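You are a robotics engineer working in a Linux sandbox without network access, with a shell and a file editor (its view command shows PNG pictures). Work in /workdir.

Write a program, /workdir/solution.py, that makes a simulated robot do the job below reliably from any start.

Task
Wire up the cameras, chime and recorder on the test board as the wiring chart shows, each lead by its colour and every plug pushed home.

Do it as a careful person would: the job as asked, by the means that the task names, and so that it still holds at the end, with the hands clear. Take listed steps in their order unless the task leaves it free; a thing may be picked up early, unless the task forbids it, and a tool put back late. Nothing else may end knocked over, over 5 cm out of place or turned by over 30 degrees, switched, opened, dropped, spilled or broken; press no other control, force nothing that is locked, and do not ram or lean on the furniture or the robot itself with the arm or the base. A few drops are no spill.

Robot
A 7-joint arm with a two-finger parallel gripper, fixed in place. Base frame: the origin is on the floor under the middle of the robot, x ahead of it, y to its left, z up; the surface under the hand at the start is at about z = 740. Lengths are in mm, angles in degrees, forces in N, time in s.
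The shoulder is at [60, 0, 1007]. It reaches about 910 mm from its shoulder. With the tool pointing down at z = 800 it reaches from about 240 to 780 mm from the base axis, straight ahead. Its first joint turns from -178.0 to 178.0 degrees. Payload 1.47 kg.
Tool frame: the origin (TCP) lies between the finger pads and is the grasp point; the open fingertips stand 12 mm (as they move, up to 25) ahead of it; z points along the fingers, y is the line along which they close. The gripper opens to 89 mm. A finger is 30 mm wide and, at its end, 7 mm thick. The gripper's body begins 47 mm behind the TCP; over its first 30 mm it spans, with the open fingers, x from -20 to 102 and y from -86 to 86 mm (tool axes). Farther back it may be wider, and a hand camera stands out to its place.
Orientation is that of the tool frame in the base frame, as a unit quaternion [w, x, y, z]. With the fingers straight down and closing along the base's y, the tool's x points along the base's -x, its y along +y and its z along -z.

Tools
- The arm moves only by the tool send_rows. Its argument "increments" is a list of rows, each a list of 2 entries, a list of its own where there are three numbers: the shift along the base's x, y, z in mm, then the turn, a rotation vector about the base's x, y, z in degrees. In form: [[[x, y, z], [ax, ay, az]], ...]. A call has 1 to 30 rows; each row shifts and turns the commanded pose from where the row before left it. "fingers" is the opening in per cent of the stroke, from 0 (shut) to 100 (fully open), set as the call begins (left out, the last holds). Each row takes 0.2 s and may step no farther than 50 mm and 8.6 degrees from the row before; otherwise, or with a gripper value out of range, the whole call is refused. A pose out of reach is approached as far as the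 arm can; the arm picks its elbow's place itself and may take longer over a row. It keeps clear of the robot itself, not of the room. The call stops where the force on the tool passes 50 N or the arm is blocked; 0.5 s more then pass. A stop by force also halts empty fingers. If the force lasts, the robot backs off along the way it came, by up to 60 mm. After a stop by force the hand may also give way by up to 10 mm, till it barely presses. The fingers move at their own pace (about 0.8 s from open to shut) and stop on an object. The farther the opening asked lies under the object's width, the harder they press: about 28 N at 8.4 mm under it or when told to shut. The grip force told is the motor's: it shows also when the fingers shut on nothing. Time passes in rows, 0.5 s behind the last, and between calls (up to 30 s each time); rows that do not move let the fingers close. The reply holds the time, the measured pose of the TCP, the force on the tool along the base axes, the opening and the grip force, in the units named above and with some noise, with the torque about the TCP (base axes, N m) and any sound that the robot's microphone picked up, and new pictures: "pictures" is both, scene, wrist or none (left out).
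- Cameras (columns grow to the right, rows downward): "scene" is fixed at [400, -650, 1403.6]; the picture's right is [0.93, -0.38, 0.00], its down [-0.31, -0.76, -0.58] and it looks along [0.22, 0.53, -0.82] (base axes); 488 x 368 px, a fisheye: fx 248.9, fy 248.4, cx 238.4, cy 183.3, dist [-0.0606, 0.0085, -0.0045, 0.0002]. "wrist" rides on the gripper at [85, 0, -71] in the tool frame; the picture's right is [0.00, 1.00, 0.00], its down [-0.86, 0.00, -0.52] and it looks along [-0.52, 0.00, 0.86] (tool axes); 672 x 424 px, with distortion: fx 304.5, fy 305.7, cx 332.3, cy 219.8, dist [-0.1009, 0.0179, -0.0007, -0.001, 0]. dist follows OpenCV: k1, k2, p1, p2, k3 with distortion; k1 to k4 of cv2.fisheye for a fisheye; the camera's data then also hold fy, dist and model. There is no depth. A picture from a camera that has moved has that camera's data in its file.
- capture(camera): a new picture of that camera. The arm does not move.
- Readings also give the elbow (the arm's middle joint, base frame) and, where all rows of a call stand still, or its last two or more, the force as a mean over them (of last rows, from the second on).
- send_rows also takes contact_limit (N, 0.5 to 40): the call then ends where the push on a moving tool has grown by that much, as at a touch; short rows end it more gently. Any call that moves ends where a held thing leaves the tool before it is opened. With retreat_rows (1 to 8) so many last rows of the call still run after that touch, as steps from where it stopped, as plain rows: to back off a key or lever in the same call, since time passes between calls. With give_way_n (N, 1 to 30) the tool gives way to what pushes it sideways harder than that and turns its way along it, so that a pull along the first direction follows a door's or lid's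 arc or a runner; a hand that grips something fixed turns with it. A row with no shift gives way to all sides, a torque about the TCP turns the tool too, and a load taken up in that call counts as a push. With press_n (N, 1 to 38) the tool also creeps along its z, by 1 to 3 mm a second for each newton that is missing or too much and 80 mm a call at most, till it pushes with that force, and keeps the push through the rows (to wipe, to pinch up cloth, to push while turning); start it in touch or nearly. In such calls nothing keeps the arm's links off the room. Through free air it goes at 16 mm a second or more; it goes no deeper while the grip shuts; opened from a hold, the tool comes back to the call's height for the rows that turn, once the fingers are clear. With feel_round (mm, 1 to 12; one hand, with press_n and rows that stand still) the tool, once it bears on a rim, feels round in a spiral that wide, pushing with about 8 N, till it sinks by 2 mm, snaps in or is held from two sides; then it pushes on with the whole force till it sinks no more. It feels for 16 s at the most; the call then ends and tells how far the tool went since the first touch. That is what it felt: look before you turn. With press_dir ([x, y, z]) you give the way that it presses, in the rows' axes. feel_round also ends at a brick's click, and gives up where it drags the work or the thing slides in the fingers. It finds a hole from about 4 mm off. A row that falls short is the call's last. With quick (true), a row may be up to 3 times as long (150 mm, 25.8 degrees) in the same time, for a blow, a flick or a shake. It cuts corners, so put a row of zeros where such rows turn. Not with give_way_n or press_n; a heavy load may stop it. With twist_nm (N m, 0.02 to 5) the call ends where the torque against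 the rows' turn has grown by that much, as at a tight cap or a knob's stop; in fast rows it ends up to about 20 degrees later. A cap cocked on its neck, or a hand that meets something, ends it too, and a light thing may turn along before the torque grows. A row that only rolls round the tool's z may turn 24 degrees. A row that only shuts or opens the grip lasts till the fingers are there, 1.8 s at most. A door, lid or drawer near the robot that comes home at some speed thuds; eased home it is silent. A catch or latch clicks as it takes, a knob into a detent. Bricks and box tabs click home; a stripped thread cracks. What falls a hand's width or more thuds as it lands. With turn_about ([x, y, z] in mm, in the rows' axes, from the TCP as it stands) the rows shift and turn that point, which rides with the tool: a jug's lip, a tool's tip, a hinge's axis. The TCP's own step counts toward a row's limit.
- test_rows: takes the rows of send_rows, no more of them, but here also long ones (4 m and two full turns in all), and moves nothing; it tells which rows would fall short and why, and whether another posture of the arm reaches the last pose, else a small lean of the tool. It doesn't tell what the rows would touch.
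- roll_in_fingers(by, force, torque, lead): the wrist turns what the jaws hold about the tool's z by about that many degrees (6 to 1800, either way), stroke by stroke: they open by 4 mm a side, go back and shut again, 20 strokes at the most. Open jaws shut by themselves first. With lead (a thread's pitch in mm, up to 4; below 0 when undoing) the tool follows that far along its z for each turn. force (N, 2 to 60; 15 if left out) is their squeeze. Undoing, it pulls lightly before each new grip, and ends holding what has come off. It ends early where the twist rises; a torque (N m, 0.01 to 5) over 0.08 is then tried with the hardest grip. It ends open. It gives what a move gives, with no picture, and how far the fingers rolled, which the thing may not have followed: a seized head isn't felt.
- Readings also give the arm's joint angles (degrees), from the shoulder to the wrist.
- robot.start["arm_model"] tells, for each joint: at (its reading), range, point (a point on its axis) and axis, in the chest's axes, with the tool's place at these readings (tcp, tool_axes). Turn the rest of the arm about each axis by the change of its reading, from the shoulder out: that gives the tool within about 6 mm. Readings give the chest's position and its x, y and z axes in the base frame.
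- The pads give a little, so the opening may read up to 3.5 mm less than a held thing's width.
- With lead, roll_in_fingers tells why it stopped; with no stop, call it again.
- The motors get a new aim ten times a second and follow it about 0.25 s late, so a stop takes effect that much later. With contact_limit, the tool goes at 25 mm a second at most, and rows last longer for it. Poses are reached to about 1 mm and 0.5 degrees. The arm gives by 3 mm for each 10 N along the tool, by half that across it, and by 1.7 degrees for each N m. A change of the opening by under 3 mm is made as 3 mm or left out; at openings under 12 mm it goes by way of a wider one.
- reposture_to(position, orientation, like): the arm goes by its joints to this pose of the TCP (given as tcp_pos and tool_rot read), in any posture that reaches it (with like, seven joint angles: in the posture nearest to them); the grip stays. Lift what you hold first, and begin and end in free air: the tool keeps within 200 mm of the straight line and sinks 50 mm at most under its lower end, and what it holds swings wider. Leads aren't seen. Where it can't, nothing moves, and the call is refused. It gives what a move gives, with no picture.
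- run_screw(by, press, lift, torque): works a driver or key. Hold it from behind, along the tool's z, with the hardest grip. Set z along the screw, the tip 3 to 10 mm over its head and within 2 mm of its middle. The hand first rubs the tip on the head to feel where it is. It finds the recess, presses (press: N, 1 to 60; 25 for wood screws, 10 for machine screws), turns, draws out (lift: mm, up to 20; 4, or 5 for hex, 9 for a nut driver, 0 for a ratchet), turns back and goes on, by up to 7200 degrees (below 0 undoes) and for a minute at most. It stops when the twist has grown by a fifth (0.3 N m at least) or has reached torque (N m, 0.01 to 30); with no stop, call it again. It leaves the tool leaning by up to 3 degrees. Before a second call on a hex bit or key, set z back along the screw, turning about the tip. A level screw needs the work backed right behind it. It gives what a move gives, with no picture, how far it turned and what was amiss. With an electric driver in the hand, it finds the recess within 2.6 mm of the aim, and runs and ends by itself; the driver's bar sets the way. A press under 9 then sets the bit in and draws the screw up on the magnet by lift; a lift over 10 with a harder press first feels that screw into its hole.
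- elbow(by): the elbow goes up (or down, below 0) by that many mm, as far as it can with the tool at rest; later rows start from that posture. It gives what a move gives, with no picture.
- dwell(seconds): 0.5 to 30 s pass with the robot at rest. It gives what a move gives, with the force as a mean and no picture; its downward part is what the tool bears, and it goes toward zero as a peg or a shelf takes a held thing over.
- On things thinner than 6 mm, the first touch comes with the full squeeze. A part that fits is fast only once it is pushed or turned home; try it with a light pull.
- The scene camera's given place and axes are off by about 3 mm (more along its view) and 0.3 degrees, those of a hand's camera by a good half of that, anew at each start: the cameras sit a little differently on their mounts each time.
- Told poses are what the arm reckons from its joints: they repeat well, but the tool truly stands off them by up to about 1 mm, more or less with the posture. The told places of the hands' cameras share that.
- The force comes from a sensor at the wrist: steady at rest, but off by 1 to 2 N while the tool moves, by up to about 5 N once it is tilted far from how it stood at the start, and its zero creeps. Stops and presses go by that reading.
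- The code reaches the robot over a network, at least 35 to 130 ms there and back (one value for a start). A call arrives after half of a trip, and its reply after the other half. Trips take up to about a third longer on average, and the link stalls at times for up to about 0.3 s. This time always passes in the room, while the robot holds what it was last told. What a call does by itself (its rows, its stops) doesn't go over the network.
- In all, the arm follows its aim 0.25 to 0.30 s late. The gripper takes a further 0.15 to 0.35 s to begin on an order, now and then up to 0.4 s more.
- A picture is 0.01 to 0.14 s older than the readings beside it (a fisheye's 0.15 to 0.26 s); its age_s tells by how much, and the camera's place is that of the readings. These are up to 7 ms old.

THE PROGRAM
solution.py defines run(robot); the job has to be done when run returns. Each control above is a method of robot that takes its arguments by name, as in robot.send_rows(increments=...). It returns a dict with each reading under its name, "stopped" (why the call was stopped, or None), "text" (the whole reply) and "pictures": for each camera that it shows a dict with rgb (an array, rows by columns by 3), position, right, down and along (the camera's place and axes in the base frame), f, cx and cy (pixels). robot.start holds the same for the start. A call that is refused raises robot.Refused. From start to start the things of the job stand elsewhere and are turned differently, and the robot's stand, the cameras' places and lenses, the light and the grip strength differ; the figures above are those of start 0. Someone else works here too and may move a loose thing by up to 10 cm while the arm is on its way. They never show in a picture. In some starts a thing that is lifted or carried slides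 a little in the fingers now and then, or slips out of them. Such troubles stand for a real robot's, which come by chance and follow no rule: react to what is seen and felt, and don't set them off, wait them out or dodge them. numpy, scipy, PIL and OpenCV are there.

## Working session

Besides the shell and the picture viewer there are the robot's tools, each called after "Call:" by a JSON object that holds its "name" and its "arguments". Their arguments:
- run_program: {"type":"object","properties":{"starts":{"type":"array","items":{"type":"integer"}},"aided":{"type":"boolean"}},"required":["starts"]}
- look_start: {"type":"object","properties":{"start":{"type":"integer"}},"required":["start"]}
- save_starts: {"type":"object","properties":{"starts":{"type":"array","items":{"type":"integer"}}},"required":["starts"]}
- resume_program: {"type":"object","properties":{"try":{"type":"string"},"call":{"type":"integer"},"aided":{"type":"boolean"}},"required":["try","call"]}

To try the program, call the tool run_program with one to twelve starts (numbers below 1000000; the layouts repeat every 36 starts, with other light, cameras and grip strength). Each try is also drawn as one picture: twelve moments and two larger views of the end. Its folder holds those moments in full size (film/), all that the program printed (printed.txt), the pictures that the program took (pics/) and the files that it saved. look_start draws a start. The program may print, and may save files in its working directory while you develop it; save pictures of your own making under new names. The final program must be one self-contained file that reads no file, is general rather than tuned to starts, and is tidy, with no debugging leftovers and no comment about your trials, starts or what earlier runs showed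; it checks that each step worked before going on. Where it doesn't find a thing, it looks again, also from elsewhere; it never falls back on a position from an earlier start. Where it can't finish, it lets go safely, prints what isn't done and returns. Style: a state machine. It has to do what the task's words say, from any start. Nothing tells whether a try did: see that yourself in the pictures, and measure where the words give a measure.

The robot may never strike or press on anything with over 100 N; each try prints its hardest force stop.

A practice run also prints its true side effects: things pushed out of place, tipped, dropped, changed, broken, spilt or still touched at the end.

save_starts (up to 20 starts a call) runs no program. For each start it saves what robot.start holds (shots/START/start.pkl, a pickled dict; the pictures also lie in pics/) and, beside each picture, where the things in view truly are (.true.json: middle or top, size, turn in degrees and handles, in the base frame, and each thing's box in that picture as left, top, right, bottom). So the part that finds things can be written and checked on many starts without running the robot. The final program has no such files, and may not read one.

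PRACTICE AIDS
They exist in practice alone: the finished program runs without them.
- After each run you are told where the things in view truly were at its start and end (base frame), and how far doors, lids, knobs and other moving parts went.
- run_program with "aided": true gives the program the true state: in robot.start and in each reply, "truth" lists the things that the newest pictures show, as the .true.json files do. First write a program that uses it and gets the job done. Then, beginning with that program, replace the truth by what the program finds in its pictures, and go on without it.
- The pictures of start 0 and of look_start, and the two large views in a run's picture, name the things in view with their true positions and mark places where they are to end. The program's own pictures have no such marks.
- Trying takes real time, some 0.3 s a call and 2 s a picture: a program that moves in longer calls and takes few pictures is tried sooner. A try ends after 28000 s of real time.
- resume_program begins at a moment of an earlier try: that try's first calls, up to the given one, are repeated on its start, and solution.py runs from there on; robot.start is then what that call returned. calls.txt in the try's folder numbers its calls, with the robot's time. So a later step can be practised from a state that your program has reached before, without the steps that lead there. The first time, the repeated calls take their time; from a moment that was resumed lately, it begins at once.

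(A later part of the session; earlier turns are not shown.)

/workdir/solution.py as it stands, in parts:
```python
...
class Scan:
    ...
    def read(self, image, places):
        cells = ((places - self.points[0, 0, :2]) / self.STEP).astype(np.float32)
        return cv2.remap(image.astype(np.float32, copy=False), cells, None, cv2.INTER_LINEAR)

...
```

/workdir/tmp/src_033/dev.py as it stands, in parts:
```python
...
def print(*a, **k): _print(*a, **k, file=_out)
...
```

Call:
{"name": "run_program", "arguments": {"starts": [824,825,826,827,828,829,830,831,832,833,834,835]}}

```text
start 824: the program ran to its end; ended at 528 s after 232 calls; force stops 0; side effects: none; picture: runs/052_start824/film.png
truly, at the start (base frame, mm): black lead middle [197.0, 625.0, 750.0]; black usb plug middle [132.0, 721.0, 752.0], turned 44.0 degrees; black small usb plug middle [103.0, 694.0, 752.0], turned 44.0 degrees; white lead middle [139.0, 570.0, 750.0]; white usb plug middle [74.0, 666.0, 752.0], turned 44.0 degrees; white small usb plug middle [45.0, 638.0, 752.0], turned 44.0 degrees; red lead middle [341.0, 417.0, 750.0]; red usb plug middle [276.0, 513.0, 752.0], turned 44.0 degrees; red round plug middle [247.0, 486.0, 753.0], turned 44.0 degrees; blue lead middle [542.0, 265.0, 751.0]; blue network plug middle [476.0, 363.0, 754.0], turned 44.0 degrees; blue network plug middle [447.0, 335.0, 754.0], turned 44.0 degrees; yellow lead middle [485.0, 210.0, 751.0]; yellow network plug middle [418.0, 308.0, 754.0], turned 44.0 degrees; yellow network plug middle [389.0, 280.0, 754.0], turned 44.0 degrees
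truly, at the end (base frame, mm): black lead middle [257.0, 617.0, 768.0]; black usb plug middle [370.0, 582.0, 786.0], turned -45.0 degrees; black small usb plug middle [199.0, 752.0, 786.0], turned -45.0 degrees; white lead middle [233.0, 562.0, 766.0]; white usb plug middle [344.0, 608.0, 786.0], turned -45.0 degrees; white small usb plug middle [273.0, 678.0, 786.0], turned -45.0 degrees; red lead middle [401.0, 444.0, 767.0]; red usb plug middle [396.0, 555.0, 786.0], turned -45.0 degrees; red round plug middle [453.0, 498.0, 786.0], turned -46.0 degrees; blue lead middle [565.0, 335.0, 765.0]; blue network plug middle [489.0, 466.0, 786.0], turned -44.0 degrees; blue network plug middle [647.0, 307.0, 786.0], turned -45.0 degrees; yellow lead middle [533.0, 319.0, 766.0]; yellow network plug middle [520.0, 434.0, 786.0], turned -45.0 degrees; yellow network plug middle [584.0, 371.0, 786.0], turned -45.0 degrees; test board middle [383.0, 498.0, 799.0], turned -45.0 degrees
truly, parts that move: light switch rocker turns from -7 (shut) to 7 (open) degrees: 7 at the start, 7 to 7 on the way, 7 at the end
All ten plugs are home.

start 825: the program ran to its end; ended at 569 s after 229 calls; force stops 0; side effects: none; picture: runs/052_start825/film.png
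truly, at the start (base frame, mm): black lead middle [216.0, 576.0, 750.0]; black usb plug middle [146.0, 669.0, 752.0], turned 47.0 degrees; black small usb plug middle [119.0, 640.0, 752.0], turned 47.0 degrees; white lead middle [161.0, 518.0, 750.0]; white usb plug middle [91.0, 611.0, 752.0], turned 47.0 degrees; white small usb plug middle [64.0, 582.0, 752.0], turned 47.0 degrees; red lead middle [370.0, 375.0, 750.0]; red usb plug middle [300.0, 468.0, 752.0], turned 47.0 degrees; red round plug middle [273.0, 440.0, 753.0], turned 47.0 degrees; blue lead middle [578.0, 233.0, 751.0]; blue network plug middle [507.0, 328.0, 754.0], turned 47.0 degrees; blue network plug middle [480.0, 299.0, 754.0], turned 47.0 degrees; yellow lead middle [523.0, 175.0, 751.0]; yellow network plug middle [452.0, 270.0, 754.0], turned 47.0 degrees; yellow network plug middle [425.0, 241.0, 754.0], turned 47.0 degrees; test board middle [398.0, 452.0, 799.0], turned -43.0 degrees
truly, at the end (base frame, mm): black lead middle [284.0, 589.0, 768.0]; black usb plug middle [397.0, 554.0, 786.0], turned -45.0 degrees; black small usb plug middle [226.0, 725.0, 786.0], turned -44.0 degrees; white lead middle [261.0, 535.0, 766.0]; white usb plug middle [371.0, 580.0, 786.0], turned -45.0 degrees; white small usb plug middle [300.0, 651.0, 786.0], turned -45.0 degrees; red lead middle [428.0, 416.0, 767.0]; red usb plug middle [423.0, 528.0, 786.0], turned -45.0 degrees; red round plug middle [480.0, 471.0, 786.0], turned -46.0 degrees; blue lead middle [593.0, 309.0, 765.0]; blue network plug middle [517.0, 439.0, 786.0], turned -45.0 degrees; blue network plug middle [675.0, 280.0, 786.0], turned -45.0 degrees; yellow lead middle [560.0, 292.0, 766.0]; yellow network plug middle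 [548.0, 408.0, 786.0], turned -45.0 degrees; yellow network plug middle [611.0, 344.0, 786.0], turned -46.0 degrees; test board middle [410.0, 471.0, 799.0], turned -45.0 degrees
truly, parts that move: light switch rocker turns from -7 (shut) to 7 (open) degrees: 7 at the start, 7 to 7 on the way, 7 at the end
All ten plugs are home.

start 826: the program ran to its end; ended at 543 s after 224 calls; force stops 0; side effects: none; picture: runs/052_start826/film.png
truly, at the start (base frame, mm): black lead middle [344.0, 548.0, 750.0]; black usb plug middle [280.0, 644.0, 752.0], turned 43.0 degrees; black small usb plug middle [251.0, 617.0, 752.0], turned 43.0 degrees; white lead middle [286.0, 493.0, 750.0]; white usb plug middle [222.0, 590.0, 752.0], turned 43.0 degrees; white small usb plug middle [193.0, 562.0, 752.0], turned 43.0 degrees; red lead middle [486.0, 338.0, 750.0]; red usb plug middle [422.0, 435.0, 752.0], turned 43.0 degrees; red round plug middle [393.0, 408.0, 753.0], turned 43.0 degrees; blue lead middle [686.0, 184.0, 751.0]; blue network plug middle [621.0, 283.0, 754.0], turned 43.0 degrees; blue network plug middle [592.0, 255.0, 754.0], turned 43.0 degrees; yellow lead middle [628.0, 129.0, 751.0]; yellow network plug middle [563.0, 228.0, 754.0], turned 43.0 degrees; yellow network plug middle [533.0, 200.0, 754.0], turned 43.0 degrees; test board middle [519.0, 413.0, 799.0], turned -47.0 degrees
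truly, at the end (base frame, mm): black lead middle [407.0, 537.0, 768.0]; black usb plug middle [519.0, 502.0, 786.0], turned -46.0 degrees; black small usb plug middle [348.0, 673.0, 786.0], turned -44.0 degrees; white lead middle [383.0, 483.0, 766.0]; white usb plug middle [493.0, 529.0, 786.0], turned -45.0 degrees; white small usb plug middle [423.0, 599.0, 786.0], turned -45.0 degrees; red lead middle [550.0, 364.0, 767.0]; red usb plug middle [546.0, 476.0, 786.0], turned -44.0 degrees; red round plug middle [602.0, 419.0, 786.0], turned -46.0 degrees; blue lead middle [716.0, 257.0, 765.0]; blue network plug middle [639.0, 387.0, 786.0], turned -45.0 degrees; blue network plug middle [797.0, 229.0, 786.0], turned -46.0 degrees; yellow lead middle [682.0, 240.0, 766.0]; yellow network plug middle [670.0, 355.0, 786.0], turned -45.0 degrees; yellow network plug middle [734.0, 292.0, 786.0], turned -45.0 degrees; test board middle [533.0, 419.0, 799.0], turned -45.0 degrees
All ten plugs are home.

start 827: the program ran to its end; ended at 526 s after 227 calls; force stops 0; side effects: none; picture: runs/052_start827/film.png
truly, at the start (base frame, mm): black lead middle [148.0, 505.0, 750.0]; black usb plug middle [80.0, 599.0, 752.0], turned 46.0 degrees; black small usb plug middle [52.0, 571.0, 752.0], turned 46.0 degrees; white lead middle [92.0, 448.0, 750.0]; white usb plug middle [24.0, 542.0, 752.0], turned 46.0 degrees; white small usb plug middle [-4.0, 513.0, 752.0], turned 46.0 degrees; red lead middle [299.0, 302.0, 750.0]; red usb plug middle [231.0, 396.0, 752.0], turned 46.0 degrees; red round plug middle [203.0, 368.0, 753.0], turned 46.0 degrees; blue lead middle [506.0, 157.0, 751.0]; blue network plug middle [436.0, 253.0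, 754.0], turned 46.0 degrees; blue network plug middle [408.0, 224.0, 754.0], turned 46.0 degrees; yellow lead middle [450.0, 100.0, 751.0]; yellow network plug middle [380.0, 196.0, 754.0], turned 46.0 degrees; yellow network plug middle [352.0, 167.0, 754.0], turned 46.0 degrees; test board middle [329.0, 378.0, 799.0], turned -44.0 degrees
truly, at the end (base frame, mm): black lead middle [223.0, 515.0, 768.0]; black usb plug middle [331.0, 479.0, 786.0], turned -46.0 degrees; black small usb plug middle [160.0, 650.0, 786.0], turned -45.0 degrees; white lead middle [195.0, 459.0, 766.0]; white usb plug middle [305.0, 505.0, 786.0], turned -45.0 degrees; white small usb plug middle [234.0, 575.0, 786.0], turned -45.0 degrees; red lead middle [363.0, 340.0, 766.0]; red usb plug middle [357.0, 453.0, 786.0], turned -45.0 degrees; red round plug middle [415.0, 395.0, 786.0], turned -45.0 degrees; blue lead middle [528.0, 233.0, 765.0]; blue network plug middle [451.0, 363.0, 786.0], turned -44.0 degrees; blue network plug middle [609.0, 205.0, 786.0], turned -45.0 degrees; yellow lead middle [495.0, 217.0, 766.0]; yellow network plug middle [482.0, 332.0, 786.0], turned -45.0 degrees; yellow network plug middle [546.0, 269.0, 786.0], turned -45.0 degrees; test board middle [344.0, 396.0, 799.0], turned -45.0 degrees
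truly, parts that move: light switch rocker turns from -7 (shut) to 7 (open) degrees: 7 at the start, 7 to 7 on the way, 7 at the end
All ten plugs are home.

start 828: the program ran to its end; ended at 550 s after 230 calls; force stops 0; side effects: none; picture: runs/052_start828/film.png
truly, at the start (base frame, mm): black lead middle [208.0, 534.0, 750.0]; black usb plug middle [141.0, 629.0, 752.0], turned 45.0 degrees; white lead middle [152.0, 478.0, 750.0]; red lead middle [357.0, 330.0, 750.0]; red usb plug middle [290.0, 425.0, 752.0], turned 45.0 degrees; red round plug middle [262.0, 396.0, 753.0], turned 45.0 degrees; blue lead middle [563.0, 183.0, 751.0]; blue network plug middle [494.0, 279.0, 754.0], turned 45.0 degrees; blue network plug middle [466.0, 251.0, 754.0], turned 45.0 degrees; yellow lead middle [506.0, 126.0, 751.0]; yellow network plug middle [437.0, 222.0, 754.0], turned 45.0 degrees; yellow network plug middle [409.0, 194.0, 754.0], turned 45.0 degrees
truly, at the end (base frame, mm): black lead middle [272.0, 532.0, 768.0]; black usb plug middle [383.0, 497.0, 786.0], turned -45.0 degrees; black small usb plug middle [212.0, 668.0, 786.0], turned -44.0 degrees; white lead middle [247.0, 478.0, 767.0]; white usb plug middle [357.0, 524.0, 786.0], turned -45.0 degrees; white small usb plug middle [286.0, 594.0, 786.0], turned -45.0 degrees; red lead middle [415.0, 359.0, 767.0]; red usb plug middle [409.0, 471.0, 786.0], turned -45.0 degrees; red round plug middle [467.0, 414.0, 786.0], turned -45.0 degrees; blue lead middle [580.0, 252.0, 765.0]; blue network plug middle [503.0, 382.0, 786.0], turned -44.0 degrees; blue network plug middle [661.0, 224.0, 786.0], turned -45.0 degrees; yellow lead middle [547.0, 236.0, 767.0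]; yellow network plug middle [534.0, 351.0, 786.0], turned -45.0 degrees; yellow network plug middle [598.0, 287.0, 786.0], turned -45.0 degrees; test board middle [396.0, 414.0, 799.0], turned -45.0 degrees
truly, parts that move: light switch rocker turns from -7 (shut) to 7 (open) degrees: 7 at the start, 7 to 7 on the way, 7 at the end
All ten plugs are home.

start 829: the program ran to its end; ended at 522 s after 224 calls; force stops 0; side effects: none; picture: runs/052_start829/film.png
truly, at the start (base frame, mm): black lead middle [234.0, 571.0, 750.0]; black usb plug middle [168.0, 667.0, 752.0], turned 45.0 degrees; black small usb plug middle [140.0, 639.0, 752.0], turned 45.0 degrees; white lead middle [177.0, 515.0, 750.0]; white usb plug middle [111.0, 611.0, 752.0], turned 45.0 degrees; white small usb plug middle [83.0, 582.0, 752.0], turned 45.0 degrees; red lead middle [381.0, 365.0, 750.0]; red usb plug middle [315.0, 461.0, 752.0], turned 45.0 degrees; red round plug middle [286.0, 433.0, 753.0], turned 45.0 degrees; blue lead middle [585.0, 216.0, 751.0]; blue network plug middle [517.0, 313.0, 754.0], turned 45.0 degrees; blue network plug middle [488.0, 285.0, 754.0], turned 45.0 degrees; yellow lead middle [527.0, 160.0, 751.0]; yellow network plug middle [460.0, 257.0, 754.0], turned 45.0 degrees; yellow network plug middle [431.0, 229.0, 754.0], turned 45.0 degrees; test board middle [412.0, 441.0, 799.0], turned -45.0 degrees
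truly, at the end (base frame, mm): black lead middle [305.0, 574.0, 768.0]; black usb plug middle [413.0, 537.0, 786.0], turned -47.0 degrees; black small usb plug middle [243.0, 708.0, 786.0], turned -45.0 degrees; white lead middle [277.0, 517.0, 766.0]; white usb plug middle [388.0, 563.0, 786.0], turned -45.0 degrees; white small usb plug middle [317.0, 634.0, 786.0], turned -45.0 degrees; red lead middle [446.0, 397.0, 766.0]; red usb plug middle [441.0, 510.0, 786.0], turned -41.0 degrees; red round plug middle [497.0, 454.0, 786.0], turned -46.0 degrees; blue lead middle [610.0, 292.0, 765.0]; blue network plug middle [534.0, 422.0, 786.0], turned -45.0 degrees; blue network plug middle [692.0, 264.0, 786.0], turned -45.0 degrees; yellow lead middle [577.0, 275.0, 766.0]; yellow network plug middle [565.0, 391.0, 786.0], turned -45.0 degrees; yellow network plug middle [628.0, 327.0, 786.0], turned -45.0 degrees; test board middle [427.0, 454.0, 799.0], turned -45.0 degrees
All ten plugs are home.

start 830: the program ran to its end; ended at 549 s after 238 calls; force stops 0; side effects: none; picture: runs/052_start830/film.png
truly, at the start (base frame, mm): black lead middle [278.0, 612.0, 750.0]; black usb plug middle [214.0, 708.0, 752.0], turned 43.0 degrees; white lead middle [219.0, 557.0, 750.0]; white usb plug middle [155.0, 654.0, 752.0], turned 43.0 degrees; red lead middle [420.0, 402.0, 750.0]; red usb plug middle [356.0, 499.0, 752.0], turned 43.0 degrees; red round plug middle [327.0, 472.0, 753.0], turned 43.0 degrees; blue lead middle [620.0, 248.0, 751.0]; blue network plug middle [554.0, 347.0, 754.0], turned 43.0 degrees; blue network plug middle [525.0, 319.0, 754.0], turned 43.0 degrees; yellow lead middle [561.0, 193.0, 751.0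]; yellow network plug middle [496.0, 292.0, 754.0], turned 43.0 degrees; yellow network plug middle [467.0, 264.0, 754.0], turned 43.0 degrees
truly, at the end (base frame, mm): black lead middle [346.0, 605.0, 768.0]; black usb plug middle [453.0, 568.0, 786.0], turned -46.0 degrees; black small usb plug middle [283.0, 739.0, 786.0], turned -45.0 degrees; white lead middle [318.0, 548.0, 767.0]; white usb plug middle [428.0, 594.0, 786.0], turned -45.0 degrees; white small usb plug middle [357.0, 665.0, 786.0], turned -45.0 degrees; red lead middle [486.0, 430.0, 767.0]; red usb plug middle [480.0, 542.0, 786.0], turned -45.0 degrees; red round plug middle [538.0, 485.0, 786.0], turned -45.0 degrees; blue lead middle [650.0, 322.0, 765.0]; blue network plug middle [574.0, 452.0, 786.0], turned -44.0 degrees; blue network plug middle [732.0, 294.0, 786.0], turned -45.0 degrees; yellow lead middle [617.0, 305.0, 767.0]; yellow network plug middle [604.0, 421.0, 786.0], turned -45.0 degrees; yellow network plug middle [668.0, 358.0, 786.0], turned -45.0 degrees; test board middle [467.0, 485.0, 799.0], turned -45.0 degrees
truly, parts that move: light switch rocker turns from -7 (shut) to 7 (open) degrees: 7 at the start, 7 to 7 on the way, 7 at the end
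All ten plugs are home.

start 831: the program ran to its end; ended at 532 s after 227 calls; force stops 0; side effects: none; picture: runs/052_start831/film.png
truly, at the start (base frame, mm): black lead middle [316.0, 507.0, 750.0]; black usb plug middle [250.0, 602.0, 752.0], turned 45.0 degrees; black small usb plug middle [222.0, 574.0, 752.0], turned 45.0 degrees; white lead middle [260.0, 451.0, 750.0]; white usb plug middle [193.0, 546.0, 752.0], turned 45.0 degrees; white small usb plug middle [165.0, 518.0, 752.0], turned 45.0 degrees; red lead middle [464.0, 301.0, 750.0]; red usb plug middle [398.0, 397.0, 752.0], turned 45.0 degrees; red round plug middle [369.0, 369.0, 753.0], turned 45.0 degrees; blue lead middle [668.0, 152.0, 751.0]; blue network plug middle [600.0, 249.0, 754.0], turned 45.0 degrees; blue network plug middle [572.0, 221.0, 754.0], turned 45.0 degrees; yellow lead middle [611.0, 96.0, 751.0]; yellow network plug middle [543.0, 193.0, 754.0], turned 45.0 degrees; yellow network plug middle [515.0, 165.0, 754.0], turned 45.0 degrees
truly, at the end (base frame, mm): black lead middle [375.0, 500.0, 768.0]; black usb plug middle [487.0, 464.0, 786.0], turned -45.0 degrees; black small usb plug middle [316.0, 635.0, 786.0], turned -45.0 degrees; white lead middle [351.0, 445.0, 766.0]; white usb plug middle [461.0, 490.0, 786.0], turned -45.0 degrees; white small usb plug middle [390.0, 561.0, 786.0], turned -45.0 degrees; red lead middle [520.0, 325.0, 767.0]; red usb plug middle [514.0, 437.0, 786.0], turned -43.0 degrees; red round plug middle [570.0, 381.0, 786.0], turned -46.0 degrees; blue lead middle [684.0, 219.0, 765.0]; blue network plug middle [606.0, 349.0, 786.0], turned -45.0 degrees; blue network plug middle [765.0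, 190.0, 786.0], turned -45.0 degrees; yellow lead middle [650.0, 202.0, 766.0]; yellow network plug middle [638.0, 317.0, 786.0], turned -45.0 degrees; yellow network plug middle [702.0, 254.0, 786.0], turned -45.0 degrees; test board middle [500.0, 381.0, 799.0], turned -45.0 degrees
truly, parts that move: light switch rocker turns from -7 (shut) to 7 (open) degrees: 7 at the start, 7 to 7 on the way, 7 at the end
All ten plugs are home.

start 832: the program ran to its end; ended at 554 s after 247 calls; force stops 0; side effects: none; picture: runs/052_start832/film.png
truly, at the start (base frame, mm): black lead middle [366.0, 490.0, 750.0]; black usb plug middle [299.0, 585.0, 752.0], turned 45.0 degrees; black small usb plug middle [271.0, 557.0, 752.0], turned 45.0 degrees; white lead middle [309.0, 434.0, 750.0]; white usb plug middle [243.0, 529.0, 752.0], turned 45.0 degrees; white small usb plug middle [214.0, 500.0, 752.0], turned 45.0 degrees; red lead middle [514.0, 285.0, 750.0]; red usb plug middle [447.0, 380.0, 752.0], turned 45.0 degrees; red round plug middle [419.0, 352.0, 753.0], turned 45.0 degrees; blue lead middle [719.0, 137.0, 751.0]; blue network plug middle [650.0, 233.0, 754.0], turned 45.0 degrees; blue network plug middle [622.0, 205.0, 754.0], turned 45.0 degrees; yellow lead middle [662.0, 80.0, 751.0]; yellow network plug middle [594.0, 177.0, 754.0], turned 45.0 degrees; yellow network plug middle [565.0, 149.0, 754.0], turned 45.0 degrees; test board middle [545.0, 360.0, 799.0], turned -45.0 degrees
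truly, at the end (base frame, mm): black lead middle [442.0, 501.0, 767.0]; black usb plug middle [556.0, 466.0, 786.0], turned -45.0 degrees; black small usb plug middle [385.0, 637.0, 786.0], turned -45.0 degrees; white lead middle [419.0, 446.0, 766.0]; white usb plug middle [529.0, 491.0, 786.0], turned -45.0 degrees; white small usb plug middle [459.0, 563.0, 786.0], turned -45.0 degrees; red lead middle [588.0, 327.0, 767.0]; red usb plug middle [582.0, 440.0, 786.0], turned -45.0 degrees; red round plug middle [639.0, 382.0, 786.0], turned -46.0 degrees; blue lead middle [753.0, 220.0, 765.0]; blue network plug middle [676.0, 350.0, 786.0], turned -44.0 degrees; blue network plug middle [834.0, 192.0, 786.0], turned -45.0 degrees; yellow lead middle [720.0, 204.0, 767.0]; yellow network plug middle [707.0, 319.0, 786.0], turned -45.0 degrees; yellow network plug middle [771.0, 256.0, 786.0], turned -45.0 degrees; test board middle [569.0, 383.0, 799.0], turned -45.0 degrees
truly, parts that move: light switch rocker turns from -7 (shut) to 7 (open) degrees: 7 at the start, 7 to 7 on the way, 7 at the end
All ten plugs are home.

start 833: the program ran to its end; ended at 546 s after 232 calls; force stops 0; side effects: none; picture: runs/052_start833/film.png
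truly, at the start (base frame, mm): black lead middle [184.0, 543.0, 750.0]; black usb plug middle [119.0, 639.0, 752.0], turned 44.0 degrees; black small usb plug middle [90.0, 611.0, 752.0], turned 44.0 degrees; white lead middle [126.0, 487.0, 750.0]; white usb plug middle [61.0, 583.0, 752.0], turned 44.0 degrees; red lead middle [328.0, 334.0, 750.0]; red usb plug middle [263.0, 431.0, 752.0], turned 44.0 degrees; red round plug middle [234.0, 403.0, 753.0], turned 44.0 degrees; blue lead middle [529.0, 182.0, 751.0]; blue network plug middle [463.0, 280.0, 754.0], turned 44.0 degrees; blue network plug middle [434.0, 252.0, 754.0], turned 44.0 degrees; yellow lead middle [471.0, 127.0, 751.0]; yellow network plug middle [405.0, 225.0, 754.0], turned 44.0 degrees; yellow network plug middle [376.0, 197.0, 754.0], turned 44.0 degrees; test board middle [360.0, 409.0, 799.0], turned -46.0 degrees
truly, at the end (base frame, mm): black lead middle [257.0, 545.0, 768.0]; black usb plug middle [370.0, 511.0, 786.0], turned -45.0 degrees; black small usb plug middle [199.0, 681.0, 786.0], turned -44.0 degrees; white lead middle [234.0, 491.0, 766.0]; white usb plug middle [344.0, 537.0, 786.0], turned -45.0 degrees; white small usb plug middle [273.0, 607.0, 786.0], turned -45.0 degrees; red lead middle [401.0, 372.0, 767.0]; red usb plug middle [396.0, 484.0, 786.0], turned -45.0 degrees; red round plug middle [454.0, 427.0, 786.0], turned -46.0 degrees; blue lead middle [567.0, 265.0, 765.0]; blue network plug middle [490.0, 395.0, 786.0], turned -44.0 degrees; blue network plug middle [648.0, 237.0, 786.0], turned -45.0 degrees; yellow lead middle [533.0, 249.0, 766.0]; yellow network plug middle [521.0, 364.0, 786.0], turned -45.0 degrees; yellow network plug middle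 [584.0, 301.0, 786.0], turned -45.0 degrees; test board middle [383.0, 428.0, 799.0], turned -45.0 degrees
truly, parts that move: light switch rocker turns from -7 (shut) to 7 (open) degrees: 7 at the start, 7 to 7 on the way, 7 at the end
All ten plugs are home.

start 834: the program ran to its end; ended at 534 s after 223 calls; force stops 0; side effects: none; picture: runs/052_start834/film.png
truly, at the start (base frame, mm): black lead middle [338.0, 467.0, 750.0]; black usb plug middle [271.0, 561.0, 752.0], turned 45.0 degrees; black small usb plug middle [243.0, 533.0, 752.0], turned 45.0 degrees; white lead middle [282.0, 410.0, 750.0]; white usb plug middle [215.0, 504.0, 752.0], turned 45.0 degrees; white small usb plug middle [187.0, 476.0, 752.0], turned 45.0 degrees; red lead middle [488.0, 262.0, 750.0]; red usb plug middle [421.0, 357.0, 752.0], turned 45.0 degrees; red round plug middle [392.0, 329.0, 753.0], turned 45.0 degrees; blue lead middle [693.0, 115.0, 751.0]; blue network plug middle [624.0, 211.0, 754.0], turned 45.0 degrees; blue network plug middle [596.0, 183.0, 754.0], turned 45.0 degrees; yellow lead middle [637.0, 58.0, 751.0]; yellow network plug middle [568.0, 155.0, 754.0], turned 45.0 degrees; yellow network plug middle [540.0, 126.0, 754.0], turned 45.0 degrees
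truly, at the end (base frame, mm): black lead middle [405.0, 469.0, 768.0]; black usb plug middle [517.0, 433.0, 786.0], turned -45.0 degrees; black small usb plug middle [347.0, 604.0, 786.0], turned -45.0 degrees; white lead middle [381.0, 414.0, 766.0]; white usb plug middle [492.0, 460.0, 786.0], turned -45.0 degrees; white small usb plug middle [421.0, 530.0, 786.0], turned -45.0 degrees; red lead middle [550.0, 294.0, 766.0]; red usb plug middle [544.0, 406.0, 786.0], turned -43.0 degrees; red round plug middle [601.0, 350.0, 786.0], turned -46.0 degrees; blue lead middle [714.0, 189.0, 765.0]; blue network plug middle [638.0, 318.0, 786.0], turned -45.0 degrees; blue network plug middle [795.0, 160.0, 786.0], turned -46.0 degrees; yellow lead middle [680.0, 171.0, 766.0]; yellow network plug middle [668.0, 286.0, 786.0], turned -45.0 degrees; yellow network plug middle [732.0, 224.0, 786.0], turned -45.0 degrees; test board middle [531.0, 350.0, 799.0], turned -45.0 degrees
truly, parts that move: light switch rocker turns from -7 (shut) to 7 (open) degrees: 7 at the start, 7 to 7 on the way, 7 at the end
All ten plugs are home.

start 835: the program ran to its end; ended at 566 s after 238 calls; force stops 0; side effects: none; picture: runs/052_start835/film.png
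truly, at the start (base frame, mm): black lead middle [225.0, 428.0, 750.0]; black usb plug middle [158.0, 523.0, 752.0], turned 45.0 degrees; black small usb plug middle [130.0, 495.0, 752.0], turned 45.0 degrees; white lead middle [168.0, 372.0, 750.0]; white usb plug middle [101.0, 467.0, 752.0], turned 45.0 degrees; white small usb plug middle [73.0, 439.0, 752.0], turned 45.0 degrees; red lead middle [372.0, 222.0, 750.0]; red usb plug middle [306.0, 317.0, 752.0], turned 45.0 degrees; red round plug middle [277.0, 289.0, 753.0], turned 45.0 degrees; blue lead middle [576.0, 73.0, 751.0]; blue network plug middle [508.0, 170.0, 754.0], turned 45.0 degrees; blue network plug middle [479.0, 142.0, 754.0], turned 45.0 degrees; yellow lead middle [518.0, 16.0, 751.0]; yellow network plug middle [451.0, 113.0, 754.0], turned 45.0 degrees; yellow network plug middle [422.0, 85.0, 754.0], turned 45.0 degrees; test board middle [403.0, 297.0, 799.0], turned -45.0 degrees
truly, at the end (base frame, mm): black lead middle [298.0, 434.0, 768.0]; black usb plug middle [411.0, 399.0, 786.0], turned -46.0 degrees; black small usb plug middle [240.0, 570.0, 786.0], turned -45.0 degrees; white lead middle [275.0, 378.0, 766.0]; white usb plug middle [385.0, 425.0, 786.0], turned -45.0 degrees; white small usb plug middle [314.0, 494.0, 785.0], turned -43.0 degrees; red lead middle [443.0, 260.0, 766.0]; red usb plug middle [438.0, 372.0, 786.0], turned -45.0 degrees; red round plug middle [495.0, 316.0, 786.0], turned -46.0 degrees; blue lead middle [608.0, 153.0, 765.0]; blue network plug middle [531.0, 283.0, 786.0], turned -44.0 degrees; blue network plug middle [689.0, 125.0, 786.0], turned -45.0 degrees; yellow lead middle [575.0, 137.0, 766.0]; yellow network plug middle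 [562.0, 252.0, 786.0], turned -45.0 degrees; yellow network plug middle [626.0, 189.0, 786.0], turned -45.0 degrees; test board middle [424.0, 316.0, 799.0], turned -45.0 degrees
truly, parts that move: light switch rocker turns from -7 (shut) to 7 (open) degrees: 7 at the start, 7 to 7 on the way, 7 at the end
All ten plugs are home.
```

```bash
cd /workdir && cmp solution.py tmp/solution_051.py && echo "identical to tested build" && python3 -c "import ast;ast.parse(open('solution.py').read());print('parses')" && wc -l solution.py && grep -nE "open\(|pickle|truth|imwrite|imread|np\.load|np\.save" solution.py | head; grep -nE "^(import|from) " solution.py
```

```text
identical to tested build
parses
1150 solution.py
1052:    def hole_open(self):
1070:            home = self.socket in self.snapped and not self.hole_open()
7:from collections import Counter, namedtuple
8:from contextlib import suppress
9:from enum import Enum, auto
11:import cv2
12:import numpy as np
13:from scipy.optimize import least_squares, minimize
14:from scipy.signal import find_peaks
15:from scipy.spatial.transform import Rotation
```

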